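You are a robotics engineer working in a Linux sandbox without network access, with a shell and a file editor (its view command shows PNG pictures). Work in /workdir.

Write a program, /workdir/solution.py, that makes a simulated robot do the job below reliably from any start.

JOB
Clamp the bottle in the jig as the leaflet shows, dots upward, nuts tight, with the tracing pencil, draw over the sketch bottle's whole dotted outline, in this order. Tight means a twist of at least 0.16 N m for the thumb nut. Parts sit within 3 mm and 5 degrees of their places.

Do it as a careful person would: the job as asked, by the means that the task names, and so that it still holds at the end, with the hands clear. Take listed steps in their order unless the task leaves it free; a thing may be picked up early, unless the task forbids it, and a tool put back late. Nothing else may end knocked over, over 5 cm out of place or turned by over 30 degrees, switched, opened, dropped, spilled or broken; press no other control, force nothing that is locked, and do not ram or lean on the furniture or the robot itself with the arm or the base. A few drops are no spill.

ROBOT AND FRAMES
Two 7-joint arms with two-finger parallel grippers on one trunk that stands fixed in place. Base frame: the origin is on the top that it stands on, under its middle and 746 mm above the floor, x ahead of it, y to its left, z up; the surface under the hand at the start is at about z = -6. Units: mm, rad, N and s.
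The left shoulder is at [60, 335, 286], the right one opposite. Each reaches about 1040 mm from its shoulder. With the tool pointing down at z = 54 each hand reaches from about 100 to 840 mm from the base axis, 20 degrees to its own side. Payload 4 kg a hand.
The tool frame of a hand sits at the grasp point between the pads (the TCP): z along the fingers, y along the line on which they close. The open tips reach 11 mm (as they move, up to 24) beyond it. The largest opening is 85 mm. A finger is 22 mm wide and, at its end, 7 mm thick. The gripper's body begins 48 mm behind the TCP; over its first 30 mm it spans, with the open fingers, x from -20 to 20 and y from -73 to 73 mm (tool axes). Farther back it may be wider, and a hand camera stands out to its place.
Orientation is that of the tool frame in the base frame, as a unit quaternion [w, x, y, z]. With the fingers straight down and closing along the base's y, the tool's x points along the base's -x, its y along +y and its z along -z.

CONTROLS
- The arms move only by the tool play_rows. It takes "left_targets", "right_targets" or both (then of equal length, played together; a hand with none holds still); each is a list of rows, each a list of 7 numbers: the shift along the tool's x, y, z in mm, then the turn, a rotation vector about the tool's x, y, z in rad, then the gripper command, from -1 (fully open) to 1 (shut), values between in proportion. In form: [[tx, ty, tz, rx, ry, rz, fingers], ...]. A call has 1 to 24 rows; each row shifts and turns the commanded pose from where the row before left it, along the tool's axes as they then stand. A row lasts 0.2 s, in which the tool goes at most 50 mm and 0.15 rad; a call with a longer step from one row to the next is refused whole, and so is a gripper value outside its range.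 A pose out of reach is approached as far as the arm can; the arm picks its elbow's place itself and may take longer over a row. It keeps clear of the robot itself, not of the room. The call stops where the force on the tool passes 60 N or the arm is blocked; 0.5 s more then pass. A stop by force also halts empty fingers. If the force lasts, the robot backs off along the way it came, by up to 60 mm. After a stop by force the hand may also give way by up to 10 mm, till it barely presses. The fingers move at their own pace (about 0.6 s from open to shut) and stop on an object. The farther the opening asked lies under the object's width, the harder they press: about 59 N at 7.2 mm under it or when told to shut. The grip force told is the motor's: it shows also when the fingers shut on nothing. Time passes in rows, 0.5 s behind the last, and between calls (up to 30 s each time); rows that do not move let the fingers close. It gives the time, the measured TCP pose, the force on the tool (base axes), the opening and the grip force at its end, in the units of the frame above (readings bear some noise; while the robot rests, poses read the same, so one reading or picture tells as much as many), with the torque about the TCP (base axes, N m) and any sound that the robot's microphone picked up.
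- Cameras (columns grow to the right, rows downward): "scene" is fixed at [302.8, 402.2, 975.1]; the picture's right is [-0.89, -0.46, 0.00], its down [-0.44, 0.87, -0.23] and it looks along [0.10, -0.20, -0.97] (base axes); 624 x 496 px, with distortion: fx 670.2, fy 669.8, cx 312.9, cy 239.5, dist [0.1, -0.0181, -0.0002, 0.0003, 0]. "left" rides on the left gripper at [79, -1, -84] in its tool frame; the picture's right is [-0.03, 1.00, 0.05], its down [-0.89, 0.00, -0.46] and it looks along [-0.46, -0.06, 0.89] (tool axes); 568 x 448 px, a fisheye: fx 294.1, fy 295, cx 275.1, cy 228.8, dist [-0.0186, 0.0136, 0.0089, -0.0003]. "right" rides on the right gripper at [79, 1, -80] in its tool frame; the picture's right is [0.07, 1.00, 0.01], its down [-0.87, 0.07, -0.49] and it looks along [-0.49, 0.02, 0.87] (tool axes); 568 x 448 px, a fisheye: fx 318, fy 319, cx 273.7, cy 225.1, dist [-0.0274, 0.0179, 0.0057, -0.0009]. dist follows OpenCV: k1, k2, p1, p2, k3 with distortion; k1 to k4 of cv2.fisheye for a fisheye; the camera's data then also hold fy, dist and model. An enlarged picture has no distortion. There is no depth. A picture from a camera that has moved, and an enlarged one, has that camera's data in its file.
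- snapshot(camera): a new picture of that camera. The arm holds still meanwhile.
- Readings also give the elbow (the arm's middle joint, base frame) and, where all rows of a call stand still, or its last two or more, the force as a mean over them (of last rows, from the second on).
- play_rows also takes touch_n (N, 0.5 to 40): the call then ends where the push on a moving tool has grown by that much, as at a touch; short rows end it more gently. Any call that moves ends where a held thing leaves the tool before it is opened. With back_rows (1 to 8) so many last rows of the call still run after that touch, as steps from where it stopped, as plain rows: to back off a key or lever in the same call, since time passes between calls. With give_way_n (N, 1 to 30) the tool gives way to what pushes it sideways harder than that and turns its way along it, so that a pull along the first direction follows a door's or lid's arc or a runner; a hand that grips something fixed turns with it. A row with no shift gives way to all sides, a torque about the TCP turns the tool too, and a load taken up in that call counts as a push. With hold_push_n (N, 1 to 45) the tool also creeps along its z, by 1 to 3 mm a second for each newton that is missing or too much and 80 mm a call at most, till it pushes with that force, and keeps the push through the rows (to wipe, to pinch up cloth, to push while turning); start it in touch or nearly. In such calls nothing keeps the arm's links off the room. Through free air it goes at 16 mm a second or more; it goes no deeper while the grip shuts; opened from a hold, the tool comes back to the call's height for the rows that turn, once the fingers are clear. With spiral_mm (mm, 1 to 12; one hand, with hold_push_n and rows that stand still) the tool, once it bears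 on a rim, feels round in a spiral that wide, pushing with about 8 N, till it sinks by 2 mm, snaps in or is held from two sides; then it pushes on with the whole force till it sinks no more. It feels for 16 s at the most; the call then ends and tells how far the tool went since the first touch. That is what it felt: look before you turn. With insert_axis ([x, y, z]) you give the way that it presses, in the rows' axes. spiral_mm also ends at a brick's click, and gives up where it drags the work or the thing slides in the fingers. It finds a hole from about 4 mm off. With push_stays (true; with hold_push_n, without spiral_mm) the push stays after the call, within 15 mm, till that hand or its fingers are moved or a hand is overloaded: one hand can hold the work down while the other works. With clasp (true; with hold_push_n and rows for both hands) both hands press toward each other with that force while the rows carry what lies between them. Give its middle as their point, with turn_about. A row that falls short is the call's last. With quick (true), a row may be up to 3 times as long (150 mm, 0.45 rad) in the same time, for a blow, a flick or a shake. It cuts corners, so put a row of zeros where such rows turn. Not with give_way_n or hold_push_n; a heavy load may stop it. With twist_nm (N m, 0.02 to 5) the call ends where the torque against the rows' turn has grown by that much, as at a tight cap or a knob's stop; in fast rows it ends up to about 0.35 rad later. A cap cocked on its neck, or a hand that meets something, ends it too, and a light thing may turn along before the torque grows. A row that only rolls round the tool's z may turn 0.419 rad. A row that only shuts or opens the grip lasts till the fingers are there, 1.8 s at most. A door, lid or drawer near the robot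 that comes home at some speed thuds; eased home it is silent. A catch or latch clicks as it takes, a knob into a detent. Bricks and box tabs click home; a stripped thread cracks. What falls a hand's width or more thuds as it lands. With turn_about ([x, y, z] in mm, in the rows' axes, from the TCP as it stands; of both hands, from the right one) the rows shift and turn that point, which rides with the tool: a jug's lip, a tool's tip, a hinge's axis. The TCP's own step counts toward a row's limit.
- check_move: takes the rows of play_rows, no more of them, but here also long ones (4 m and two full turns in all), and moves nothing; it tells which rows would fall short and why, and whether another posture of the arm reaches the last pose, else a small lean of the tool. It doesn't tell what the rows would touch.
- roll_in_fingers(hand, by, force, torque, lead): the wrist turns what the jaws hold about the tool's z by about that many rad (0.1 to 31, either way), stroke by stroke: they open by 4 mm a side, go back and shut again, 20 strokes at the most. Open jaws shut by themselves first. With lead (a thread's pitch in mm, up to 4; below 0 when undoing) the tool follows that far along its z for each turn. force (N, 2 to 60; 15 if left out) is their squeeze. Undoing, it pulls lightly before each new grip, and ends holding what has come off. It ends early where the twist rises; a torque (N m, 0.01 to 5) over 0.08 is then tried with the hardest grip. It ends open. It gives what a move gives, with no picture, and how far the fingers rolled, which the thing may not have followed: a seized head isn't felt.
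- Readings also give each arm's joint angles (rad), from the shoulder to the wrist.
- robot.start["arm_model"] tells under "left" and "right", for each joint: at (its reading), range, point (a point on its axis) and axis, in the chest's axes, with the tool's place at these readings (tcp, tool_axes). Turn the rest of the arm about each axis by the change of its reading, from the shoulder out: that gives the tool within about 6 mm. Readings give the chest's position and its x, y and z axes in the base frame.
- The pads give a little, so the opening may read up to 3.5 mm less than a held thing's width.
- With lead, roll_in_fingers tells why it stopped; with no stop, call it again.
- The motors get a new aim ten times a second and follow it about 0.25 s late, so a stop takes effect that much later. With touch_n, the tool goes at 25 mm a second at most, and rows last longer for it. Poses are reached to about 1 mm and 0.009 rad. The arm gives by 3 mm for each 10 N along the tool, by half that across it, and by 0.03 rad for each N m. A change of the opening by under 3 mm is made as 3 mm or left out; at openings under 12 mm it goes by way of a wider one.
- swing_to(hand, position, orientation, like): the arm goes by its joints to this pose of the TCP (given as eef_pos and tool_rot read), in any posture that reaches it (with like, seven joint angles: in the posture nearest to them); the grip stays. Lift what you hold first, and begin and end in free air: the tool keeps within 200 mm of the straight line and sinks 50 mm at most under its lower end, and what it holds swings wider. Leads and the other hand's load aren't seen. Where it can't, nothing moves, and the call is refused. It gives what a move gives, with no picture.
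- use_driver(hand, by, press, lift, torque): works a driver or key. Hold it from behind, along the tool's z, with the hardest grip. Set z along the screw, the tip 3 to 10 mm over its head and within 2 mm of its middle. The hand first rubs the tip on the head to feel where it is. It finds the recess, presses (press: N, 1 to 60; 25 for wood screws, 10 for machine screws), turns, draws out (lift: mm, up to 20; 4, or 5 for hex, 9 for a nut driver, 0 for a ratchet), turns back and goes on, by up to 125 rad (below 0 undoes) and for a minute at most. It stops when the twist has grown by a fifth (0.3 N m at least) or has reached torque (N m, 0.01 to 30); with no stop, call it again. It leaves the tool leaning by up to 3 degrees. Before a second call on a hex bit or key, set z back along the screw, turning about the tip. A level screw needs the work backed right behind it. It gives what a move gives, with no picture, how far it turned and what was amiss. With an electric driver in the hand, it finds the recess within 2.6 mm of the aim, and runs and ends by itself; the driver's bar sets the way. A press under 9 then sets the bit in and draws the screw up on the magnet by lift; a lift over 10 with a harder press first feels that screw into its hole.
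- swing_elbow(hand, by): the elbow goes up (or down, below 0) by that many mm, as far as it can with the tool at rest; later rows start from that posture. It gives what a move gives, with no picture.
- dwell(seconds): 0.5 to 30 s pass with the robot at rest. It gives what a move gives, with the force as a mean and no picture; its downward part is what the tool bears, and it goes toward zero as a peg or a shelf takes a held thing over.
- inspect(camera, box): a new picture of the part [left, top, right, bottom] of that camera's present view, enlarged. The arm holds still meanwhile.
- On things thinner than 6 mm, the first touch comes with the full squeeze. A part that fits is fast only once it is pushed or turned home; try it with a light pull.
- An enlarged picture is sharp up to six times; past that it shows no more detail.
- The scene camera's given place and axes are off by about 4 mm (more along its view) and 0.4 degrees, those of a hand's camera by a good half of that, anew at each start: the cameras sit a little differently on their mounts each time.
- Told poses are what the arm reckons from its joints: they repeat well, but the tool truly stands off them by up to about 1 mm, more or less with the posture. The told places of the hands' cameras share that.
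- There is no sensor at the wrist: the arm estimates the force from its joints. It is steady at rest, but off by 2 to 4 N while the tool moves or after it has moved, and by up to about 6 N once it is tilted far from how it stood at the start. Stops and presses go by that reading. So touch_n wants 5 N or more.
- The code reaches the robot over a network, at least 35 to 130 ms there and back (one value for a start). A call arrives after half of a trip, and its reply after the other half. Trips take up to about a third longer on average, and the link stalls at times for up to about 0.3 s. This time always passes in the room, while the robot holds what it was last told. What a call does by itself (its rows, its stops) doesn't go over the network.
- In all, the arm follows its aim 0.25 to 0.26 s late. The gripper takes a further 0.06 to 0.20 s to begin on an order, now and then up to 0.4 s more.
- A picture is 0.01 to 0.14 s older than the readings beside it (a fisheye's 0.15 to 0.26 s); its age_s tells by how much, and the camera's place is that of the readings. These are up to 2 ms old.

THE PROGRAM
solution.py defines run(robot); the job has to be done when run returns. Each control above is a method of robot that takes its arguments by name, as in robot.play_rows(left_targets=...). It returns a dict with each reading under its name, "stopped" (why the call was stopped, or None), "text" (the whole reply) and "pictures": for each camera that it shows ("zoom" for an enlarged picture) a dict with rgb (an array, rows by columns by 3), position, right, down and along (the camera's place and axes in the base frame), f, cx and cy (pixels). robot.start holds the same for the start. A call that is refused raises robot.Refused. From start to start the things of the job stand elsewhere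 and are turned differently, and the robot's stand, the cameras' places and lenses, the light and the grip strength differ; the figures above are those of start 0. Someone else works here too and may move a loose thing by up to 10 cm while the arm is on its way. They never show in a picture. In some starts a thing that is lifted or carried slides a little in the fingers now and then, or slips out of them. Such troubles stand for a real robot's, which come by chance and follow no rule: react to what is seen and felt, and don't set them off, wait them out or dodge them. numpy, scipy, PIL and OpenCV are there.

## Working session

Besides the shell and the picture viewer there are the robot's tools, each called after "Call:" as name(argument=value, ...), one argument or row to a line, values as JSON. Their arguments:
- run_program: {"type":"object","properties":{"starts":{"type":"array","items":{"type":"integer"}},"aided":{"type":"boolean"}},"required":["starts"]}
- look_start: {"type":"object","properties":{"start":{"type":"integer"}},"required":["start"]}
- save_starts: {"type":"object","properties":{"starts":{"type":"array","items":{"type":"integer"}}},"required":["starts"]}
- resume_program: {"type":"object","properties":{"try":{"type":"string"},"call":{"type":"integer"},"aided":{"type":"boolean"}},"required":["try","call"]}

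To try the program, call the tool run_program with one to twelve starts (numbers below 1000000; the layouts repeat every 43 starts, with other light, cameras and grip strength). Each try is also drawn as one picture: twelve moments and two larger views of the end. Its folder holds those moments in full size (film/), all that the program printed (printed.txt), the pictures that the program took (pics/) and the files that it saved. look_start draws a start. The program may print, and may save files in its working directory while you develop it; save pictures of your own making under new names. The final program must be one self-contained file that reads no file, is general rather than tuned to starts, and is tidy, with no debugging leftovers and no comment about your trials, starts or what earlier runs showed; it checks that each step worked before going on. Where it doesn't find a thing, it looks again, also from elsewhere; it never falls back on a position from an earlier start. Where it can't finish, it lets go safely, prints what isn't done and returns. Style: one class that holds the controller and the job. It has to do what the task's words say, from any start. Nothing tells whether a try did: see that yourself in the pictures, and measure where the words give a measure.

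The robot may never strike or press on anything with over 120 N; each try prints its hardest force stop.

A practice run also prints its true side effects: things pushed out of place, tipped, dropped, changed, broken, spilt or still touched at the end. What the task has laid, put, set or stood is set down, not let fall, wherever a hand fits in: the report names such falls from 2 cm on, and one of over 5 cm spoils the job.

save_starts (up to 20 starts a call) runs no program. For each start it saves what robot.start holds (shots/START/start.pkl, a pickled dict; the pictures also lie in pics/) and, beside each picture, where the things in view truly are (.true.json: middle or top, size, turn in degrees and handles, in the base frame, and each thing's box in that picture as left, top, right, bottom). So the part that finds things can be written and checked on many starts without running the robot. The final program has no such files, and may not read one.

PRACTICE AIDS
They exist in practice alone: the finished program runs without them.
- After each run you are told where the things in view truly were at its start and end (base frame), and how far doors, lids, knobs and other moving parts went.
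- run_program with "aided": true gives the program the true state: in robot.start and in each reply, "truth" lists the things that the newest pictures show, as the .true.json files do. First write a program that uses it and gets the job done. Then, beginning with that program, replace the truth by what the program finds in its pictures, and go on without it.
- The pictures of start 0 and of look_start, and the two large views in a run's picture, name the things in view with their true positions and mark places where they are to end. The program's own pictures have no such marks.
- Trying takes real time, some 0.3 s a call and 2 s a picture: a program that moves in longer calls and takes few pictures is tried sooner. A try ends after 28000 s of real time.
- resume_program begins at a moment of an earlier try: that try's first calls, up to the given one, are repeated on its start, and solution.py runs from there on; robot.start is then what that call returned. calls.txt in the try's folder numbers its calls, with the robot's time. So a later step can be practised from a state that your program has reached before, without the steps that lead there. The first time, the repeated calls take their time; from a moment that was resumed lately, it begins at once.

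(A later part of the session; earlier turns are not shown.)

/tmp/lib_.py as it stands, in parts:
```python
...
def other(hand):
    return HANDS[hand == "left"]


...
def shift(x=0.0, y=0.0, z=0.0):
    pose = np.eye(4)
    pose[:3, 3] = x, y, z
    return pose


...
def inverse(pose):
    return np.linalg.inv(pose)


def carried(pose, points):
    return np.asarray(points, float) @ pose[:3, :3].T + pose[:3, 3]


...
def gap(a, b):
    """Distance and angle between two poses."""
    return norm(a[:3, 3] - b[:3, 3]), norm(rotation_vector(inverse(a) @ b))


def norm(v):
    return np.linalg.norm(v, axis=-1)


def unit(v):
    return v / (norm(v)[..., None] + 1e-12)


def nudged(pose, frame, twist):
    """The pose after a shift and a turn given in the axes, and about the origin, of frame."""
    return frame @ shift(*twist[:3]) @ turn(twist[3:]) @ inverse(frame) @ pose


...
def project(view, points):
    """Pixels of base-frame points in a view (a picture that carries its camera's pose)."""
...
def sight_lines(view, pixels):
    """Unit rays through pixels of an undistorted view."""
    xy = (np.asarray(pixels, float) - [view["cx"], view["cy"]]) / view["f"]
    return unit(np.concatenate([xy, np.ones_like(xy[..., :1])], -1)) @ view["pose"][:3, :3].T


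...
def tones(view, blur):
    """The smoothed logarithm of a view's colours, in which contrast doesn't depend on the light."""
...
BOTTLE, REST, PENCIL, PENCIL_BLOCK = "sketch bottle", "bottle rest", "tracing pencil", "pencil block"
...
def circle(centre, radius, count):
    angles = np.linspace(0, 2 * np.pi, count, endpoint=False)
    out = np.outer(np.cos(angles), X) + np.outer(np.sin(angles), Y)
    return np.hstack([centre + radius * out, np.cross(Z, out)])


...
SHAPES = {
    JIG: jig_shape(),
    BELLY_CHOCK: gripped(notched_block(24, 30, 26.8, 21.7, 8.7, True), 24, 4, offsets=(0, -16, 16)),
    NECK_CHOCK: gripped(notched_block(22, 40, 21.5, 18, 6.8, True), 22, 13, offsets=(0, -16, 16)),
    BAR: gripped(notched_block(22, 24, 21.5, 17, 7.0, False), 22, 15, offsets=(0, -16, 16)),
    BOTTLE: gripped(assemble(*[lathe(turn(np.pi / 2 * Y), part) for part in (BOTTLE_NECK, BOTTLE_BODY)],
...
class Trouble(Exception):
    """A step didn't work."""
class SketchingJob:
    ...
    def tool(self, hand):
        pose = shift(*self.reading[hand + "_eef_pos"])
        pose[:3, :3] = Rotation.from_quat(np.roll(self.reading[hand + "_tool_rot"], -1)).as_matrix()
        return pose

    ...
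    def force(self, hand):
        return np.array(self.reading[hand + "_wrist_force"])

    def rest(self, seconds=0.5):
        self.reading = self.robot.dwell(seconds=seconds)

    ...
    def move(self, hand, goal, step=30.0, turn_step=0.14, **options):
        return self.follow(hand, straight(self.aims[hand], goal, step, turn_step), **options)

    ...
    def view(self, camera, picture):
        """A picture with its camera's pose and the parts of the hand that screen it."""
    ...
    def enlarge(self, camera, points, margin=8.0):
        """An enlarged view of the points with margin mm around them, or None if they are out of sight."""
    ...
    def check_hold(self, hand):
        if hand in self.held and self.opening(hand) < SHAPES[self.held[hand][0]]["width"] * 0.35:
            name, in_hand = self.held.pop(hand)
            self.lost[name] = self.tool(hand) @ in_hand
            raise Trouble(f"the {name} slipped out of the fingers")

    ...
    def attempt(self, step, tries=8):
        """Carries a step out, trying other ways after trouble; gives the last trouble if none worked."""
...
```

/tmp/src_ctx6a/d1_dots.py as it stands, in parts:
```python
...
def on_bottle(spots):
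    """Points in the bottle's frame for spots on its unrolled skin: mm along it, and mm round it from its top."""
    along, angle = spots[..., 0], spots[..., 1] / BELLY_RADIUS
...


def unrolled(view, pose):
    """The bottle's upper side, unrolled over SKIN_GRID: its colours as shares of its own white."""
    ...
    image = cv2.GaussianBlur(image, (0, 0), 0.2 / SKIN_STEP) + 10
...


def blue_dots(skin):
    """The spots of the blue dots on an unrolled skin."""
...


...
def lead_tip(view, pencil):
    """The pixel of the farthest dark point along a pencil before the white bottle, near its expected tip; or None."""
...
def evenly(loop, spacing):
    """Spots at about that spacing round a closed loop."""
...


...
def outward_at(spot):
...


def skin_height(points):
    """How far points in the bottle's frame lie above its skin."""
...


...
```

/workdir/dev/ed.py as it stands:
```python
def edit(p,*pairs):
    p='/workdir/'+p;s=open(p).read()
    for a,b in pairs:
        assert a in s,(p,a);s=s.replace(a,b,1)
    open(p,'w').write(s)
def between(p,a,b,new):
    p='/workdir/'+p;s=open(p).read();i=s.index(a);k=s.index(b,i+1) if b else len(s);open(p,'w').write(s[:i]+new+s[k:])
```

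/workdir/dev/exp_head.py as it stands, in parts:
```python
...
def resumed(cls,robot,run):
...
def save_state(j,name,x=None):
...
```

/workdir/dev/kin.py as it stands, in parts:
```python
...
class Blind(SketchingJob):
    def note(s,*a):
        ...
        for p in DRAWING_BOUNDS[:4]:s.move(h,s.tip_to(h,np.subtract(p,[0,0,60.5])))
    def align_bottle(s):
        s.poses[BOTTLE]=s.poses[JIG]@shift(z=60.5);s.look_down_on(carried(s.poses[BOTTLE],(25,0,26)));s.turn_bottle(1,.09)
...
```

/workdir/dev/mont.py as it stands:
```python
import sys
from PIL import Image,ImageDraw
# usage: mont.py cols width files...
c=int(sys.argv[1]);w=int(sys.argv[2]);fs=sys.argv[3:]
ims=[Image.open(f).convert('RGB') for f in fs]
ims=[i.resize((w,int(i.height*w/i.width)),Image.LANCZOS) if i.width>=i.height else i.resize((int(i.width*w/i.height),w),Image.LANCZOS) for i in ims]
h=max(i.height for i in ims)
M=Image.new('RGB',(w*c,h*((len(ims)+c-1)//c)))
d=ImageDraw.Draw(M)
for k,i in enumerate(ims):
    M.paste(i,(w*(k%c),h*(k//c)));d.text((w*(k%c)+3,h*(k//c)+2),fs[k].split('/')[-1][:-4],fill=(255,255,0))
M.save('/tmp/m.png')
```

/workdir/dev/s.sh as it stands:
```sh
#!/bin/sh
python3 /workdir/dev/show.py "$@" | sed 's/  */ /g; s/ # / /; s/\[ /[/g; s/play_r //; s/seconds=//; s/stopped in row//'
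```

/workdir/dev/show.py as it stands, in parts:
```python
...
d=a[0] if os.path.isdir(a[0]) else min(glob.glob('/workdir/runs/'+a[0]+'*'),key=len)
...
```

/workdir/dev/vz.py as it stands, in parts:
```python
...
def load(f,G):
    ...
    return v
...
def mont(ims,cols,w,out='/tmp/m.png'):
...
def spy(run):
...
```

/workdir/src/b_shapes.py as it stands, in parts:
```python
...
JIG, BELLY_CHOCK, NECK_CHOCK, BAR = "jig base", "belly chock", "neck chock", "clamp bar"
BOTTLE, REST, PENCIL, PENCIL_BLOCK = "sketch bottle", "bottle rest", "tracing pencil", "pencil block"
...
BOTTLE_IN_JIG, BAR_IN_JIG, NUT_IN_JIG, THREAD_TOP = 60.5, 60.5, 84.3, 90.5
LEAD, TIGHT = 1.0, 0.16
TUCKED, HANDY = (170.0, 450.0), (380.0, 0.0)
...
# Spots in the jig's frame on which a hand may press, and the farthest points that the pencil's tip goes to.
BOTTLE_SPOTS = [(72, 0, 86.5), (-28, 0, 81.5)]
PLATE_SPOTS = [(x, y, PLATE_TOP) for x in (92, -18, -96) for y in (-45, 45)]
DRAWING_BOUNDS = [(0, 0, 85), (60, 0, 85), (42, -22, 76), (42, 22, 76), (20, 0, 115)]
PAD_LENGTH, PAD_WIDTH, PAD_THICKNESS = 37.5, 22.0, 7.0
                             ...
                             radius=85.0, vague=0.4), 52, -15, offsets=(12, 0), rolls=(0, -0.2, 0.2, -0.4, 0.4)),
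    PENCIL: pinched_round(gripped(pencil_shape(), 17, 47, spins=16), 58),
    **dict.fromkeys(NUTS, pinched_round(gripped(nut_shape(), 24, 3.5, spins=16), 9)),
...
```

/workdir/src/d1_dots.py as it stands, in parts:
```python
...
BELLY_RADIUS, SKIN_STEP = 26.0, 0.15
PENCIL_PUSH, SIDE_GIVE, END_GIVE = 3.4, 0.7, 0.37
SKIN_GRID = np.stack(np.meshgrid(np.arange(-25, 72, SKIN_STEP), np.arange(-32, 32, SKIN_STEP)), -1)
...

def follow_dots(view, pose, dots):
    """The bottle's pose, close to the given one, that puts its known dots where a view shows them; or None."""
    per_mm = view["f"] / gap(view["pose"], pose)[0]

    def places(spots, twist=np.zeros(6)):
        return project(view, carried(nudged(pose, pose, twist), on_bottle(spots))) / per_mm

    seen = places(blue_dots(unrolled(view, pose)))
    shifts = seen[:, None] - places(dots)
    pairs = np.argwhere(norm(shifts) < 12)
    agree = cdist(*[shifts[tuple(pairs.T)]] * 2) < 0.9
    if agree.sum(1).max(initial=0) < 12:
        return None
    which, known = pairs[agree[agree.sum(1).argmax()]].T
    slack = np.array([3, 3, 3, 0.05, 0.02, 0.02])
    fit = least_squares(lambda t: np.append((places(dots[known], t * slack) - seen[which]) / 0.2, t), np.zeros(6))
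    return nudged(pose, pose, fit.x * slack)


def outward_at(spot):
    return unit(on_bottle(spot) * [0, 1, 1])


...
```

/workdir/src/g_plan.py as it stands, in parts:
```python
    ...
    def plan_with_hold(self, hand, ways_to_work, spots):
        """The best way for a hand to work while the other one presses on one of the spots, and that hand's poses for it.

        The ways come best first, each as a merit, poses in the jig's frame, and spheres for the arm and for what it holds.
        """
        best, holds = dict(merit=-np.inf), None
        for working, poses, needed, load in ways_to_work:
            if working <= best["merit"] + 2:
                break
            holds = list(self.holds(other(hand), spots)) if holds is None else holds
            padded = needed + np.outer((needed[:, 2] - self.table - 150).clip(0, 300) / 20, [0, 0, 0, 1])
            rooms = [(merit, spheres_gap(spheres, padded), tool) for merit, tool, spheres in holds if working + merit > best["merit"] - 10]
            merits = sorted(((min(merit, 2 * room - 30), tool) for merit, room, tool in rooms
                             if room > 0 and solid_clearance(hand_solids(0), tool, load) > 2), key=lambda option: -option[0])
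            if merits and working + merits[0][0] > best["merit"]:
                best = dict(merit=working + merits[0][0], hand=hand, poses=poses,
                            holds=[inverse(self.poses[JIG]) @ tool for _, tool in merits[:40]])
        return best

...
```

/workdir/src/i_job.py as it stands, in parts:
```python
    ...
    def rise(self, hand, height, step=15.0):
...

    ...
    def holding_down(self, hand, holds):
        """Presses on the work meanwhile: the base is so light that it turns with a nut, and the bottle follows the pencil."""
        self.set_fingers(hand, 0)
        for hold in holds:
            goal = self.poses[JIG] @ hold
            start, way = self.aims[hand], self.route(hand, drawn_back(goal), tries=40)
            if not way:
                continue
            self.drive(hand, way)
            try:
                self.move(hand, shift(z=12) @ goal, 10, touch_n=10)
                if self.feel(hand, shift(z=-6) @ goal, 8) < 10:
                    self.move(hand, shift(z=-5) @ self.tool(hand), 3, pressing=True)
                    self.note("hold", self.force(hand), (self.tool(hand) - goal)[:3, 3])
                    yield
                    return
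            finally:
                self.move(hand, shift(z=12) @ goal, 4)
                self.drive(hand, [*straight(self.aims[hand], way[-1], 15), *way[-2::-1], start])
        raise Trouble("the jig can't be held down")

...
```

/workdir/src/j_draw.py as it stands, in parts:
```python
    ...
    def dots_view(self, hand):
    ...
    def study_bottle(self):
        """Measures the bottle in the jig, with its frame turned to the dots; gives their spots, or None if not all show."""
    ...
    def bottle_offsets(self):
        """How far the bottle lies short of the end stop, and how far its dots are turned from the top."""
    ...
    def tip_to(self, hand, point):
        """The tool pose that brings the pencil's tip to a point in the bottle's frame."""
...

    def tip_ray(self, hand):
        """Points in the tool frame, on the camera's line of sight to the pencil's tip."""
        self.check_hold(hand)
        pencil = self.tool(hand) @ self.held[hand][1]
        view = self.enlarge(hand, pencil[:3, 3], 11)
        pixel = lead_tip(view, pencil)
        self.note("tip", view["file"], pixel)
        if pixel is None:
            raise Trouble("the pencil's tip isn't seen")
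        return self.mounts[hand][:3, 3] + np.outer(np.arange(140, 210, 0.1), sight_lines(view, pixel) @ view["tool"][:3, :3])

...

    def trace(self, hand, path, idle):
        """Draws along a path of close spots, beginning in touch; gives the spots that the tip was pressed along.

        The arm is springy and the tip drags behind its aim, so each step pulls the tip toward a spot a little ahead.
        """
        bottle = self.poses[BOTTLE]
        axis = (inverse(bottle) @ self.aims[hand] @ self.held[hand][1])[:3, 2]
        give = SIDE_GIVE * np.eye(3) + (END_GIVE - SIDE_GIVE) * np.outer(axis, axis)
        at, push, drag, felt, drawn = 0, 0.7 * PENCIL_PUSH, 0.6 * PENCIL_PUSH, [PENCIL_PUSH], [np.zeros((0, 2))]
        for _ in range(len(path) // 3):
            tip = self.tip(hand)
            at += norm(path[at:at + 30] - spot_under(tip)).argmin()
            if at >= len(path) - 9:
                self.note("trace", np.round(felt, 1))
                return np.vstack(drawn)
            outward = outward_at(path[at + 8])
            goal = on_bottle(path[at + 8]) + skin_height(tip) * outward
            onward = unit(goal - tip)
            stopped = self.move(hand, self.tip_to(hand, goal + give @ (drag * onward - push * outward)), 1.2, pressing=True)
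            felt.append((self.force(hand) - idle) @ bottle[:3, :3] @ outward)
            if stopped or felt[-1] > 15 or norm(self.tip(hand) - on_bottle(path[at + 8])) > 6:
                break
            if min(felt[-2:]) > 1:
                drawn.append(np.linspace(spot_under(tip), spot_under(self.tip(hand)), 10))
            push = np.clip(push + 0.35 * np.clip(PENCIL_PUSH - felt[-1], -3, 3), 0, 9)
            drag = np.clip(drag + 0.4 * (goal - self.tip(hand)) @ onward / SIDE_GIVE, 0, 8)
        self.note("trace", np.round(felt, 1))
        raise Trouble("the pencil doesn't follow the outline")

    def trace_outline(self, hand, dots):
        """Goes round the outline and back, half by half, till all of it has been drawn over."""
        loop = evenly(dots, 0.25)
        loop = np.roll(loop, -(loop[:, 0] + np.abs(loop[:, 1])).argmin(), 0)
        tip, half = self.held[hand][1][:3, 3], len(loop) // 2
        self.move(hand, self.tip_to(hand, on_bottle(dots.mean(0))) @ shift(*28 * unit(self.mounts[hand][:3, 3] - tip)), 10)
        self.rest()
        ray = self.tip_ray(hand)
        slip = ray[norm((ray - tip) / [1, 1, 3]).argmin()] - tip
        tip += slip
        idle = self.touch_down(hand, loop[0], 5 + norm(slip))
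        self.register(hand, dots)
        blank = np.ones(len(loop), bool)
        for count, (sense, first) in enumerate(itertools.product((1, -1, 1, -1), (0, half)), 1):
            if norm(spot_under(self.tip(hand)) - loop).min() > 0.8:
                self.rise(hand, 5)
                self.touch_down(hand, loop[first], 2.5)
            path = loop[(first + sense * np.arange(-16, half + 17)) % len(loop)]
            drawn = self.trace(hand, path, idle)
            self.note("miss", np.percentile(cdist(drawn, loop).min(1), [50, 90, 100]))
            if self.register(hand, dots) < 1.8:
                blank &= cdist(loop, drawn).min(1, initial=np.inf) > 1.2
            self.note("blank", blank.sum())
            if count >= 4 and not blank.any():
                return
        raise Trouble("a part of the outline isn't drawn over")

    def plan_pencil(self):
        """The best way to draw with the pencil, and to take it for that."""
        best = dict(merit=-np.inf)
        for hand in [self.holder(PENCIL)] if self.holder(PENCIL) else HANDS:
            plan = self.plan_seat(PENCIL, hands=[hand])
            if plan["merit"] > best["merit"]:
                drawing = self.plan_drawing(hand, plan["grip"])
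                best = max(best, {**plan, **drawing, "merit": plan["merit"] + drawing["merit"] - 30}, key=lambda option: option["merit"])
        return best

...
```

```bash
cd /workdir/dev && R=../runs/037_start215/pics; python3 mont.py 3 430 $R/1069_zoom.png $R/1243_zoom.png $R/1300_zoom.png ../runs/037_start215/skin5.png ../runs/037_start215/skin7.png ../runs/037_start224/skin5.png; ./s.sh 037_start215 1005 1037 | grep -v "trace\|touch\|skin" | awk '{printf "%s %s ", $4,$5}'; ls ../runs/037_start215/skin* | wc -l
```

```text
[351.0,257.1,150.8] F[0.3,2.5,6.2] 0.5 t1257.8 [283.75 283.8 -1.07 2.17] [348.4,258.4,150.7] F[2.5,1.2,4.6] [346.0,260.7,150.0] F[0.8,2.2,3.1] [346.2,262.3,149.8] F[0.8,-0.3,3.9] [346.1,262.6,149.8] F[0.7,-0.6,6.2] [346.5,263.5,149.8] F[0.3,-1.8,6.0] [346.1,263.7,149.8] F[1.3,-2.0,7.8] [345.9,264.6,149.7] F[1.1,-3.6,8.3] [345.9,265.2,149.6] F[0.8,-4.0,8.3] [346.0,266.8,149.4] F[0.8,-4.3,8.7] [345.5,267.6,149.1] F[1.3,-4.5,9.0] [345.3,271.1,148.0] F[0.6,-0.9,6.5] [346.4,272.8,147.6] F[-3.6,-3.1,10.4] [347.3,274.5,147.3] F[-3.5,-4.1,7.7] [349.4,276.8,147.3] F[-4.1,-2.1,8.7] [350.7,277.5,147.0] F[-6.6,-1.5,6.6] [353.1,277.9,147.8] F[-6.7,-0.1,6.7] [355.2,279.1,148.0] F[-5.0,-0.4,2.9] [356.2,281.2,147.8] F[-4.7,-3.1,7.6] [356.8,283.7,147.1] F[-2.8,-2.8,6.0] [356.8,285.2,146.7] F[-1.1,-3.7,7.7] [356.7,285.9,146.3] F[-0.3,-3.9,8.2] [356.2,289.0,143.5] F[0.5,-1.3,5.8] [358.2,292.1,142.2] F[-1.9,-1.9,7.7] [359.9,293.5,141.4] F[-4.1,-1.4,7.4] [361.7,294.8,140.5] F[-3.5,-1.0,6.0] [363.6,295.0,140.6] F[-4.5,0.4,4.8] [365.1,296.1,139.8] F[-5.5,0.2,4.9] [367.9,295.7,139.6] F[-3.2,1.5,4.1] [369.5,297.2,138.9] F[-5.1,1.9,6.5] 9
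```

View /tmp/m.png

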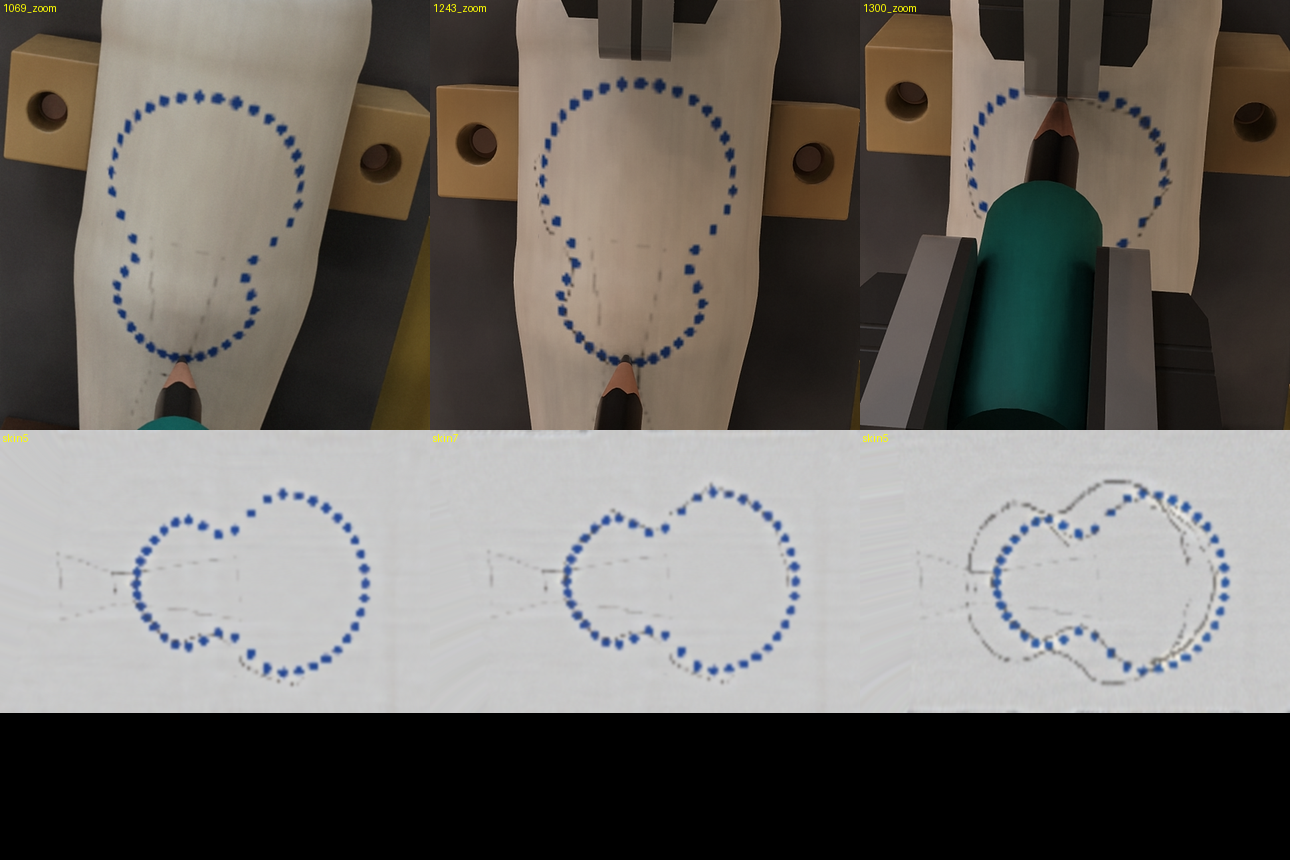

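```bash
cd /workdir/dev && export OMP_NUM_THREADS=1 && cp -r ../src /tmp/src_ctx7a && sed -i 's/def align_bottle(s):/def align_bottle(s,*a):/' kin.py
python3 - <<'EOF'
from ed import *
between('src/d1_dots.py','def lead_tip','def evenly','''def lead_tip(view, pencil):
    """The pixel of a pencil's tip, found by the bare wood of its point before the white bottle; or None."""
    per_mm, tip = view["f"] / gap(view["pose"], pencil)[0], project(view, pencil[:3, 3])
    half = int(8 * per_mm)

    def cone(low, high, more):
        rings = np.vstack([circle(height * Z, 0.3 + 0.23 * height + more, 16)[:, :3] for height in (low, high)])
        corners = cv2.convexHull((project(view, carried(pencil, rings)) - tip + half).round().astype(np.int32))
        return cv2.fillConvexPoly(np.zeros((2 * half + 1,) * 2, np.float32), corners, 1)

    wood, beside = cone(3, 8, 0), cone(0, 6, 2) * (1 - cone(2.5, 16, 0.1))
    image = tones(view, 0.12 * per_mm)
    redness = image[..., 0] - image[..., 2]
    redness = (redness - np.median(redness[image[..., 2] > np.median(image[..., 2])])).clip(0, 0.3)
    _, score, _, pixel = cv2.minMaxLoc(cv2.filter2D(redness, -1, wood / wood.sum() - beside / beside.sum()))
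    return (np.array(pixel, float), score)


''')
EOF
cat > tips.py <<'EOF'
from offplan import *
import re
ims=[];out=[]
for r in('037_start224','037_start216','037_start215'):
    st=pickle.load(open(f'/workdir/runs/{r}/end.pkl','rb'));L=spy(r)
    for k,e in enumerate(L):
        m=re.match(r'tip pics/(\d+)_zoom.png (\[ *([\d.]+) +([\d.]+))?',e.get('note',''))
        if m:
            h=L[k-1]['kw']['camera'];v=load(f'/workdir/runs/{r}/pics/{m[1]}_zoom.png',G);tool=v['pose']@inverse(st['arms'][h]['mount'])
            P=tool@inverse(SHAPES[PENCIL]['grips'][0][1]);px,s=lead_tip(v,P);old=np.array([float(m[3]),float(m[4])]) if m[3] else px*0
            out.append('%s %.2f %s'%(m[1],s,((px-old)/v['f']*175).round(1)))
            im=v['rgb'].copy();cv2.circle(im,px.astype(int).tolist(),7,(0,255,0),1);x,y=px.astype(int).clip(90,470);ims.append(im[y-90:y+90,x-90:x+90])
print('; '.join(out));mont(ims,10,130)
EOF
python3 tips.py
```

```text
871 0.25 [-0.1 -0.3]; 898 0.25 [-0.2 -0.1]; 954 0.24 [-3.6  7.2]; 1012 0.25 [-0.2 -0.1]; 1068 0.25 [2.8 7.2]; 1124 0.25 [-0.4  0. ]; 1178 0.25 [-4.1  7.1]; 1237 0.26 [-0.4  0. ]; 1292 0.25 [2.2 7.7]; 1347 0.25 [-0.4  0.2]; 1522 0.25 [ 0.  -0.2]; 1547 0.24 [-0.2 -0. ]; 1593 0.24 [-6.4 -0. ]; 1655 0.26 [-5.6  6.9]; 1716 0.23 [28.6 41. ]; 933 0.27 [ 0.1 -0.1]; 957 0.26 [-0.1  0.2]; 1014 0.26 [0.5 0.3]; 1069 0.23 [0.3 0.9]; 1129 0.20 [8.5 3.8]; 1185 0.16 [24.7 15.2]; 1227 0.20 [8.2 1.9]; 1281 0.13 [25.6 14. ]; 1039 0.23 [-0.  -0.2]; 1070 0.22 [0. 0.]; 1216 0.29 [-0.2  0.6]; 1244 0.28 [-0.2  0.8]; 1405 0.29 [-0.2  0.6]; 1431 0.29 [-0.9  1.2]; 1474 0.27 [-4.5  4.7]
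```

View /tmp/m.png

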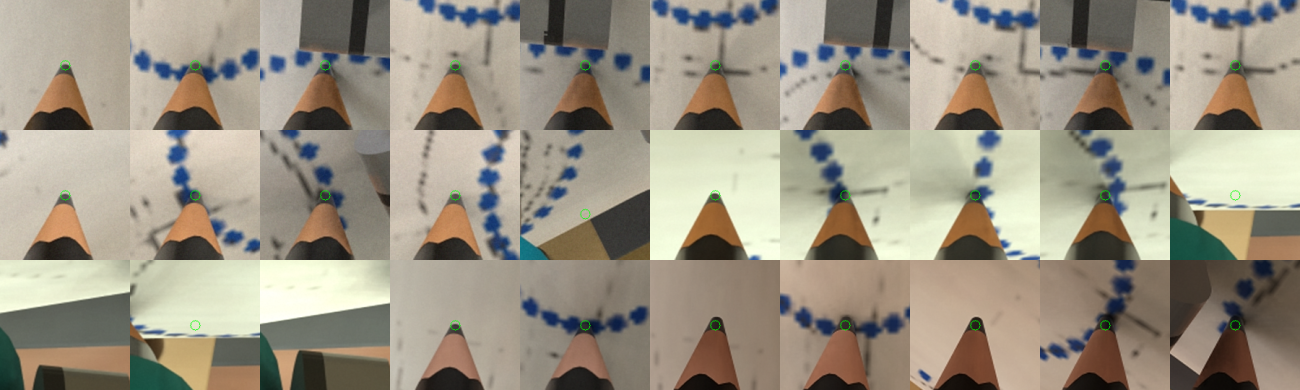

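```bash
cd /workdir/dev && export OMP_NUM_THREADS=1 && python3 - <<'EOF'
from ed import *
between('src/d1_dots.py','def lead_tip','def evenly','''def lead_tip(view, pencil):
    """The pixel of a held pencil's tip, found by the bare wood of its point before the white bottle; or None."""
    per_mm, (behind, tip) = view["f"] / gap(view["pose"], pencil)[0], project(view, carried(pencil, [5 * Z, 0 * Z]))
    half, across = int(8 * per_mm), unit(tip - behind)[::-1] * [1, -1]

    def cone(low, high, more):
        rings = np.vstack([circle(height * Z, 0.3 + 0.23 * height + more, 16)[:, :3] for height in (low, high)])
        corners = cv2.convexHull((project(view, carried(pencil, rings)) - tip + half).round().astype(np.int32))
        return cv2.fillConvexPoly(np.zeros((2 * half + 1,) * 2, np.float32), corners, 1)

    def aside(image, middle):
        return (np.moveaxis(np.indices(image.shape)[::-1], 0, -1) - middle) @ across / per_mm

    image = tones(view, 0.12 * per_mm)
    redness = image[..., 0] - image[..., 2]
    redness = (redness - np.median(redness[image[..., 2] > np.median(image[..., 2])])).clip(0, 0.3)
    around = cone(0, 6, 2) * (1 - cone(2.5, 16, 0.1))
    wood, *sides = [cv2.filter2D(redness, -1, part / (part.sum() + 1e-6))
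                    for part in (cone(3, 8, 0), around * (aside(around, half) < 0), around * (aside(around, half) > 0))]
    _, score, _, pixel = cv2.minMaxLoc((wood - np.maximum(*sides)) * (np.abs(aside(wood, tip)) < 2))
    return np.array(pixel, float) if score > 0.12 else None


''')
between('src/d1_dots.py','def follow_dots','def outward_at','''def downhill_strokes(loop):
    """The indices of four overlapping strokes that cover a loop, each from the bottle's top down to its side."""
    near, far = [(sense * loop[:, 0] + np.abs(loop[:, 1])).argmin() for sense in (1, -1)]
    strokes = []
    for first, last in itertools.product((near, far), (loop[:, 1].argmin(), loop[:, 1].argmax())):
        length = (last - first + len(loop) // 2) % len(loop) - len(loop) // 2
        strokes.append((first + np.sign(length) * np.arange(-10, abs(length) + 17)) % len(loop))
    return strokes


def follow_dots(view, pose, dots):
    """The bottle's pose, close to the given one, that puts its known dots where a view shows them; or None."""
    per_mm, slack = view["f"] / gap(view["pose"], pose)[0], np.array([3, 3, 2, 0.05, 0.01, 0.03])

    def places(spots, twist):
        return project(view, carried(nudged(pose, pose, twist * slack), on_bottle(spots))) / per_mm

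    twist = np.zeros(6)
    seen = places(blue_dots(unrolled(view, pose)), twist)
    shifts = seen[:, None] - places(dots, twist)
    pairs = np.argwhere(norm(shifts) < 12)
    agree = cdist(*[shifts[tuple(pairs.T)]] * 2) < 0.9
    if agree.sum(1).max(initial=0) < 12:
        return None
    which, known = pairs[agree[agree.sum(1).argmax()]].T
    for _ in range(3):
        twist = least_squares(lambda t: np.append((places(dots[known], t) - seen[which]) / 0.2, t), twist).x
        which, known = np.nonzero(cdist(seen, places(dots, twist)) < 0.9)
    return nudged(pose, pose, twist * slack)


''')
edit('src/d1_dots.py',('3.4, 0.7, 0.37','2.6, 0.7, 0.37'))
edit('src/b_shapes.py',('(72, 0, 86.5)','(75, 0, 86.3)'),('(60, 0, 85)','(63, 0, 85)'),('17, 47, spins','17, 44, spins'))
edit('src/g_plan.py',('tool, load) > 2','tool, load) > 4'))
between('src/j_draw.py','    def tip_ray','    def trace(self','''    def find_tip(self, hand, point):
        """Holds the pencil before a point of the bottle, and notes how it has swivelled in the fingers."""
        in_hand, eye = self.held[hand][1], self.mounts[hand][:3, 3]
        self.move(hand, self.tip_to(hand, point) @ shift(*18 * unit(eye - in_hand[:3, 3])), 15)
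        self.rest()
        self.check_hold(hand)
        view = self.enlarge(hand, (self.tool(hand) @ in_hand)[:3, 3], 11)
        pixel = lead_tip(view, view["tool"] @ in_hand)
        self.note("tip", view["file"], pixel)
        if pixel is None:
            raise Trouble("the pencil's tip isn't seen")
        pivot = carried(in_hand, PENCIL_PIVOT * Z)
        axes = pivot - eye - np.outer(np.arange(140, 210, 0.1), sight_lines(view, pixel) @ view["tool"][:3, :3])
        swivel = np.cross(in_hand[:3, 2], unit(axes[np.abs(norm(axes) - PENCIL_PIVOT).argmin()]))
        self.held[hand] = PENCIL, nudged(in_hand, shift(*pivot), np.append(0 * Z, swivel))

    def register(self, hand, dots):
        """Finds from pictures where the dots and the pencil's tip are; gives how far off they were."""
        bottle, tip = self.poses[BOTTLE], self.held[hand][1][:3, 3]
        ends = on_bottle(np.array([(dots[:, 0].min(), 0), (dots[:, 0].max(), 0)]))
        self.find_tip(hand, ends[(carried(bottle, ends) @ self.aims[hand][:3, 0]).argmin()])
        pose = follow_dots(self.dots_view(hand), bottle, dots)
        if pose is None:
            raise Trouble("the dots aren't where they were")
        self.poses[BOTTLE] = pose
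        change = carried(pose - bottle, ends) - self.aims[hand][:3, :3] @ (self.held[hand][1][:3, 3] - tip)
        self.note("register", change.ravel(), self.held[hand][1][:3, 3], np.multiply(self.bottle_offsets(), [1, 57.3]))
        return norm(change[:, :2]).max()

    def touch_down(self, hand, spot, height):
        """Lowers the pencil onto a spot, from a height that covers all doubt; gives the force read in the air.

        The touch also tells how far the tip is from the camera.
        """
        outward = outward_at(spot)
        self.move(hand, self.tip_to(hand, on_bottle(spot) + (height + 3) * outward), 15)
        self.move(hand, self.tip_to(hand, on_bottle(spot) + height * outward))
        up, forces = self.poses[BOTTLE][:3, :3] @ outward, [self.force(hand)]
        for _ in range(int(5 * height + 8)):
            self.move(hand, shift(*-0.4 * up) @ self.aims[hand], pressing=True)
            self.check_hold(hand)
            forces.append(self.force(hand))
            idle = np.median(forces[-10:-2] or forces[:1], axis=0)
            if min((forces[-2:] - idle) @ up) > 1.6:
                self.note("touch", np.round(forces @ up, 1), skin_height(self.tip(hand)).round(1))
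                sight = unit((self.held[hand][1] - self.mounts[hand])[:3, 3])
                deeper = skin_height(self.tip(hand)) / -(up @ self.aims[hand][:3, :3] @ sight)
                self.held[hand] = PENCIL, shift(*deeper * sight) @ self.held[hand][1]
                return idle
        raise Trouble("the pencil doesn't touch the bottle")

''')
between('src/j_draw.py','    def trace_outline','    def plan_pencil','''    def trace_outline(self, hand, dots):
        """Goes over the outline twice, and again where a stroke may have missed it."""
        loop = evenly(dots, 0.25)
        blank = np.ones(len(loop), bool)
        self.register(hand, dots)
        self.touch_down(hand, loop[loop[:, 0].argmin()], 6)
        self.rise(hand, 6)
        for count, stroke in enumerate(downhill_strokes(loop) * 5):
            if count < 8 or blank[stroke[10:-16]].any():
                drawn = self.trace(hand, loop[stroke], self.touch_down(hand, loop[stroke[0]], 2.2))
                self.note("miss", np.percentile(cdist(drawn, loop).min(1), [50, 90, 100]))
                self.rise(hand, 16)
                if self.register(hand, dots) < 1.6:
                    blank &= cdist(loop, drawn).min(1, initial=np.inf) > 1.2
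                self.note("blank", blank.sum())
        if blank.any():
            raise Trouble("a part of the outline isn't drawn over")

''')
edit('src/b_shapes.py',('spins=16), 58)','spins=16), PENCIL_PIVOT)'),('LEAD, TIGHT = 1.0, 0.16','LEAD, TIGHT, PENCIL_PIVOT = 1.0, 0.16, 58.0'))
edit('src/i_job.py',('self.move(hand, shift(z=-5) @ self.tool(hand), 3, pressing=True)','self.move(hand, shift(z=-7) @ self.tool(hand), 3, pressing=True)'))
EOF
cat > x_draw2.py <<'EOF'
import os,traceback
class E(Noted):
    def trace_outline(s,h,dots):
        N=s.note;o=other(h)
        s.register(h,dots);s.rest(10);s.register(h,dots)
        y=s.poses[JIG][:3,1]
        for k in range(5):
            roll=s.bottle_offsets()[1]
            s.move(o,shift(*y*np.clip(26*roll,-.8,.8))@s.aims[o],pressing=True);s.rest(3)
            N('helper',s.force(o)@s.poses[JIG][:3,:3],(inverse(s.poses[JIG])@s.tool(o))[:3,3]);s.register(h,dots)
            N('bottle in jig',(inverse(s.poses[JIG])@s.poses[BOTTLE])[:3,3])
        loop=evenly(dots,.25)
        for st in downhill_strokes(loop)[:1]*2+downhill_strokes(loop)[3:]:
            F=[]
            for hh in (12,8,7.5):s.move(h,s.tip_to(h,on_bottle(loop[st[0]])+hh*Z))
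            f0=s.force(h)
            for p in loop[st][8::8]:
                s.move(h,s.tip_to(h,on_bottle(p)+7*Z),1.2,pressing=True);F.append((s.force(h)-f0)@s.poses[BOTTLE][:3,:3]@outward_at(p))
            N('dry',np.round(F,1));s.rise(h,14)
        super().trace_outline(h,dots)
def run(robot):
    robot=Spy(robot);j,_=resumed(E,robot,'037_start'+os.getcwd().split('start')[1].split('_')[0].split('/')[0]+'/tra.pkl')
    try:
        print(j.attempt(j.draw,2));save_state(j,'drawn.pkl');print(j.attempt(j.put_pencil_back,1));j.study_bottle()
    except Exception:r=traceback.format_exc();robot.note('CRASH',r);print(r[-300:])
EOF
./build.sh dev/x_draw2.py; ls -d ../runs/03[0-4]*; grep -n "^ *75[45]\|^ *80[56]" ../runs/037_start224/calls.txt | head -4 | cut -c1-120; (nohup nice python3 kin.py 0 > /tmp/kin0.txt 2>&1 &)
```

```text
../runs/030_start21
../runs/031_start21
../runs/032_start21
../runs/033_start21
../runs/034_start21
754:754 1081.2 s inspect
755:755 1082.3 s dwell
805:805 1150.4 s play_rows
806:806 1151.7 s swing_elbow
```

Call:
resume_program(
  try="037_start216",
  call=806,
)

```text
start 216: the program ran to its end; ended at 2416 s after 1238 calls; force stops 0; side effects: none; picture: runs/038_start216/film.png
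truly, at the start (base frame, mm): jig base middle [183.0, -44.0, 42.0], turned 78.0 degrees; belly chock middle [195.0, 206.0, 7.0], turned -83.0 degrees; neck chock middle [414.0, -167.0, 12.0], turned 27.0 degrees; sketch bottle middle [291.0, -334.0, 31.0], turned -116.0 degrees; clamp bar middle [52.0, 176.0, 4.0], turned -47.0 degrees; thumb nut middle [363.0, -59.0, -1.0], turned 143.0 degrees; thumb nut middle [369.0, -7.0, -1.0], turned -79.0 degrees; tracing pencil middle [330.0, -190.0, 60.0], turned -140.0 degrees; sketching leaflet middle [554.0, 109.0, 120.0], turned -93.0 degrees; art brush middle [698.0, -574.0, 117.0], turned 22.0 degrees; art brush middle [708.0, -582.0, 119.0], turned 25.0 degrees; bottle rest middle [299.0, -339.0, 9.0], turned 154.0 degrees; art brush middle [708.0, -600.0, 119.0], turned -22.0 degrees; sketching brush holder middle [688.0, -592.0, 68.0], turned -73.0 degrees; acrylic tub middle [748.0, -382.0, 27.0], turned -95.0 degrees; pencil block middle [330.0, -190.0, 15.0], turned -94.0 degrees
truly, at the end (base frame, mm): jig base middle [183.0, -42.0, 42.0], turned 78.0 degrees; belly chock middle [192.0, 1.0, 27.0], turned 78.0 degrees; neck chock middle [169.0, -105.0, 32.0], turned 78.0 degrees; sketch bottle middle [183.0, -41.0, 52.0], turned 167.0 degrees; clamp bar middle [170.0, -106.0, 64.0], turned 78.0 degrees; thumb nut middle [133.0, -98.0, 83.0], turned -161.0 degrees; thumb nut middle [206.0, -113.0, 83.0], turned -18.0 degrees; tracing pencil middle [329.0, -189.0, 60.0], turned -154.0 degrees; art brush middle [698.0, -574.0, 117.0], turned 22.0 degrees; art brush middle [708.0, -582.0, 119.0], turned 25.0 degrees; art brush middle [700.0, -609.0, 119.0], turned -55.0 degrees; art brush middle [708.0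, -600.0, 119.0], turned -22.0 degrees; sketching brush holder middle [688.0, -592.0, 68.0], turned -73.0 degrees; pencil block middle [329.0, -189.0, 15.0], turned -94.0 degrees; bottle rest middle [299.0, -338.0, 9.0], turned 154.0 degrees; acrylic tub middle [748.0, -382.0, 27.0], turned -95.0 degrees
None
None
```

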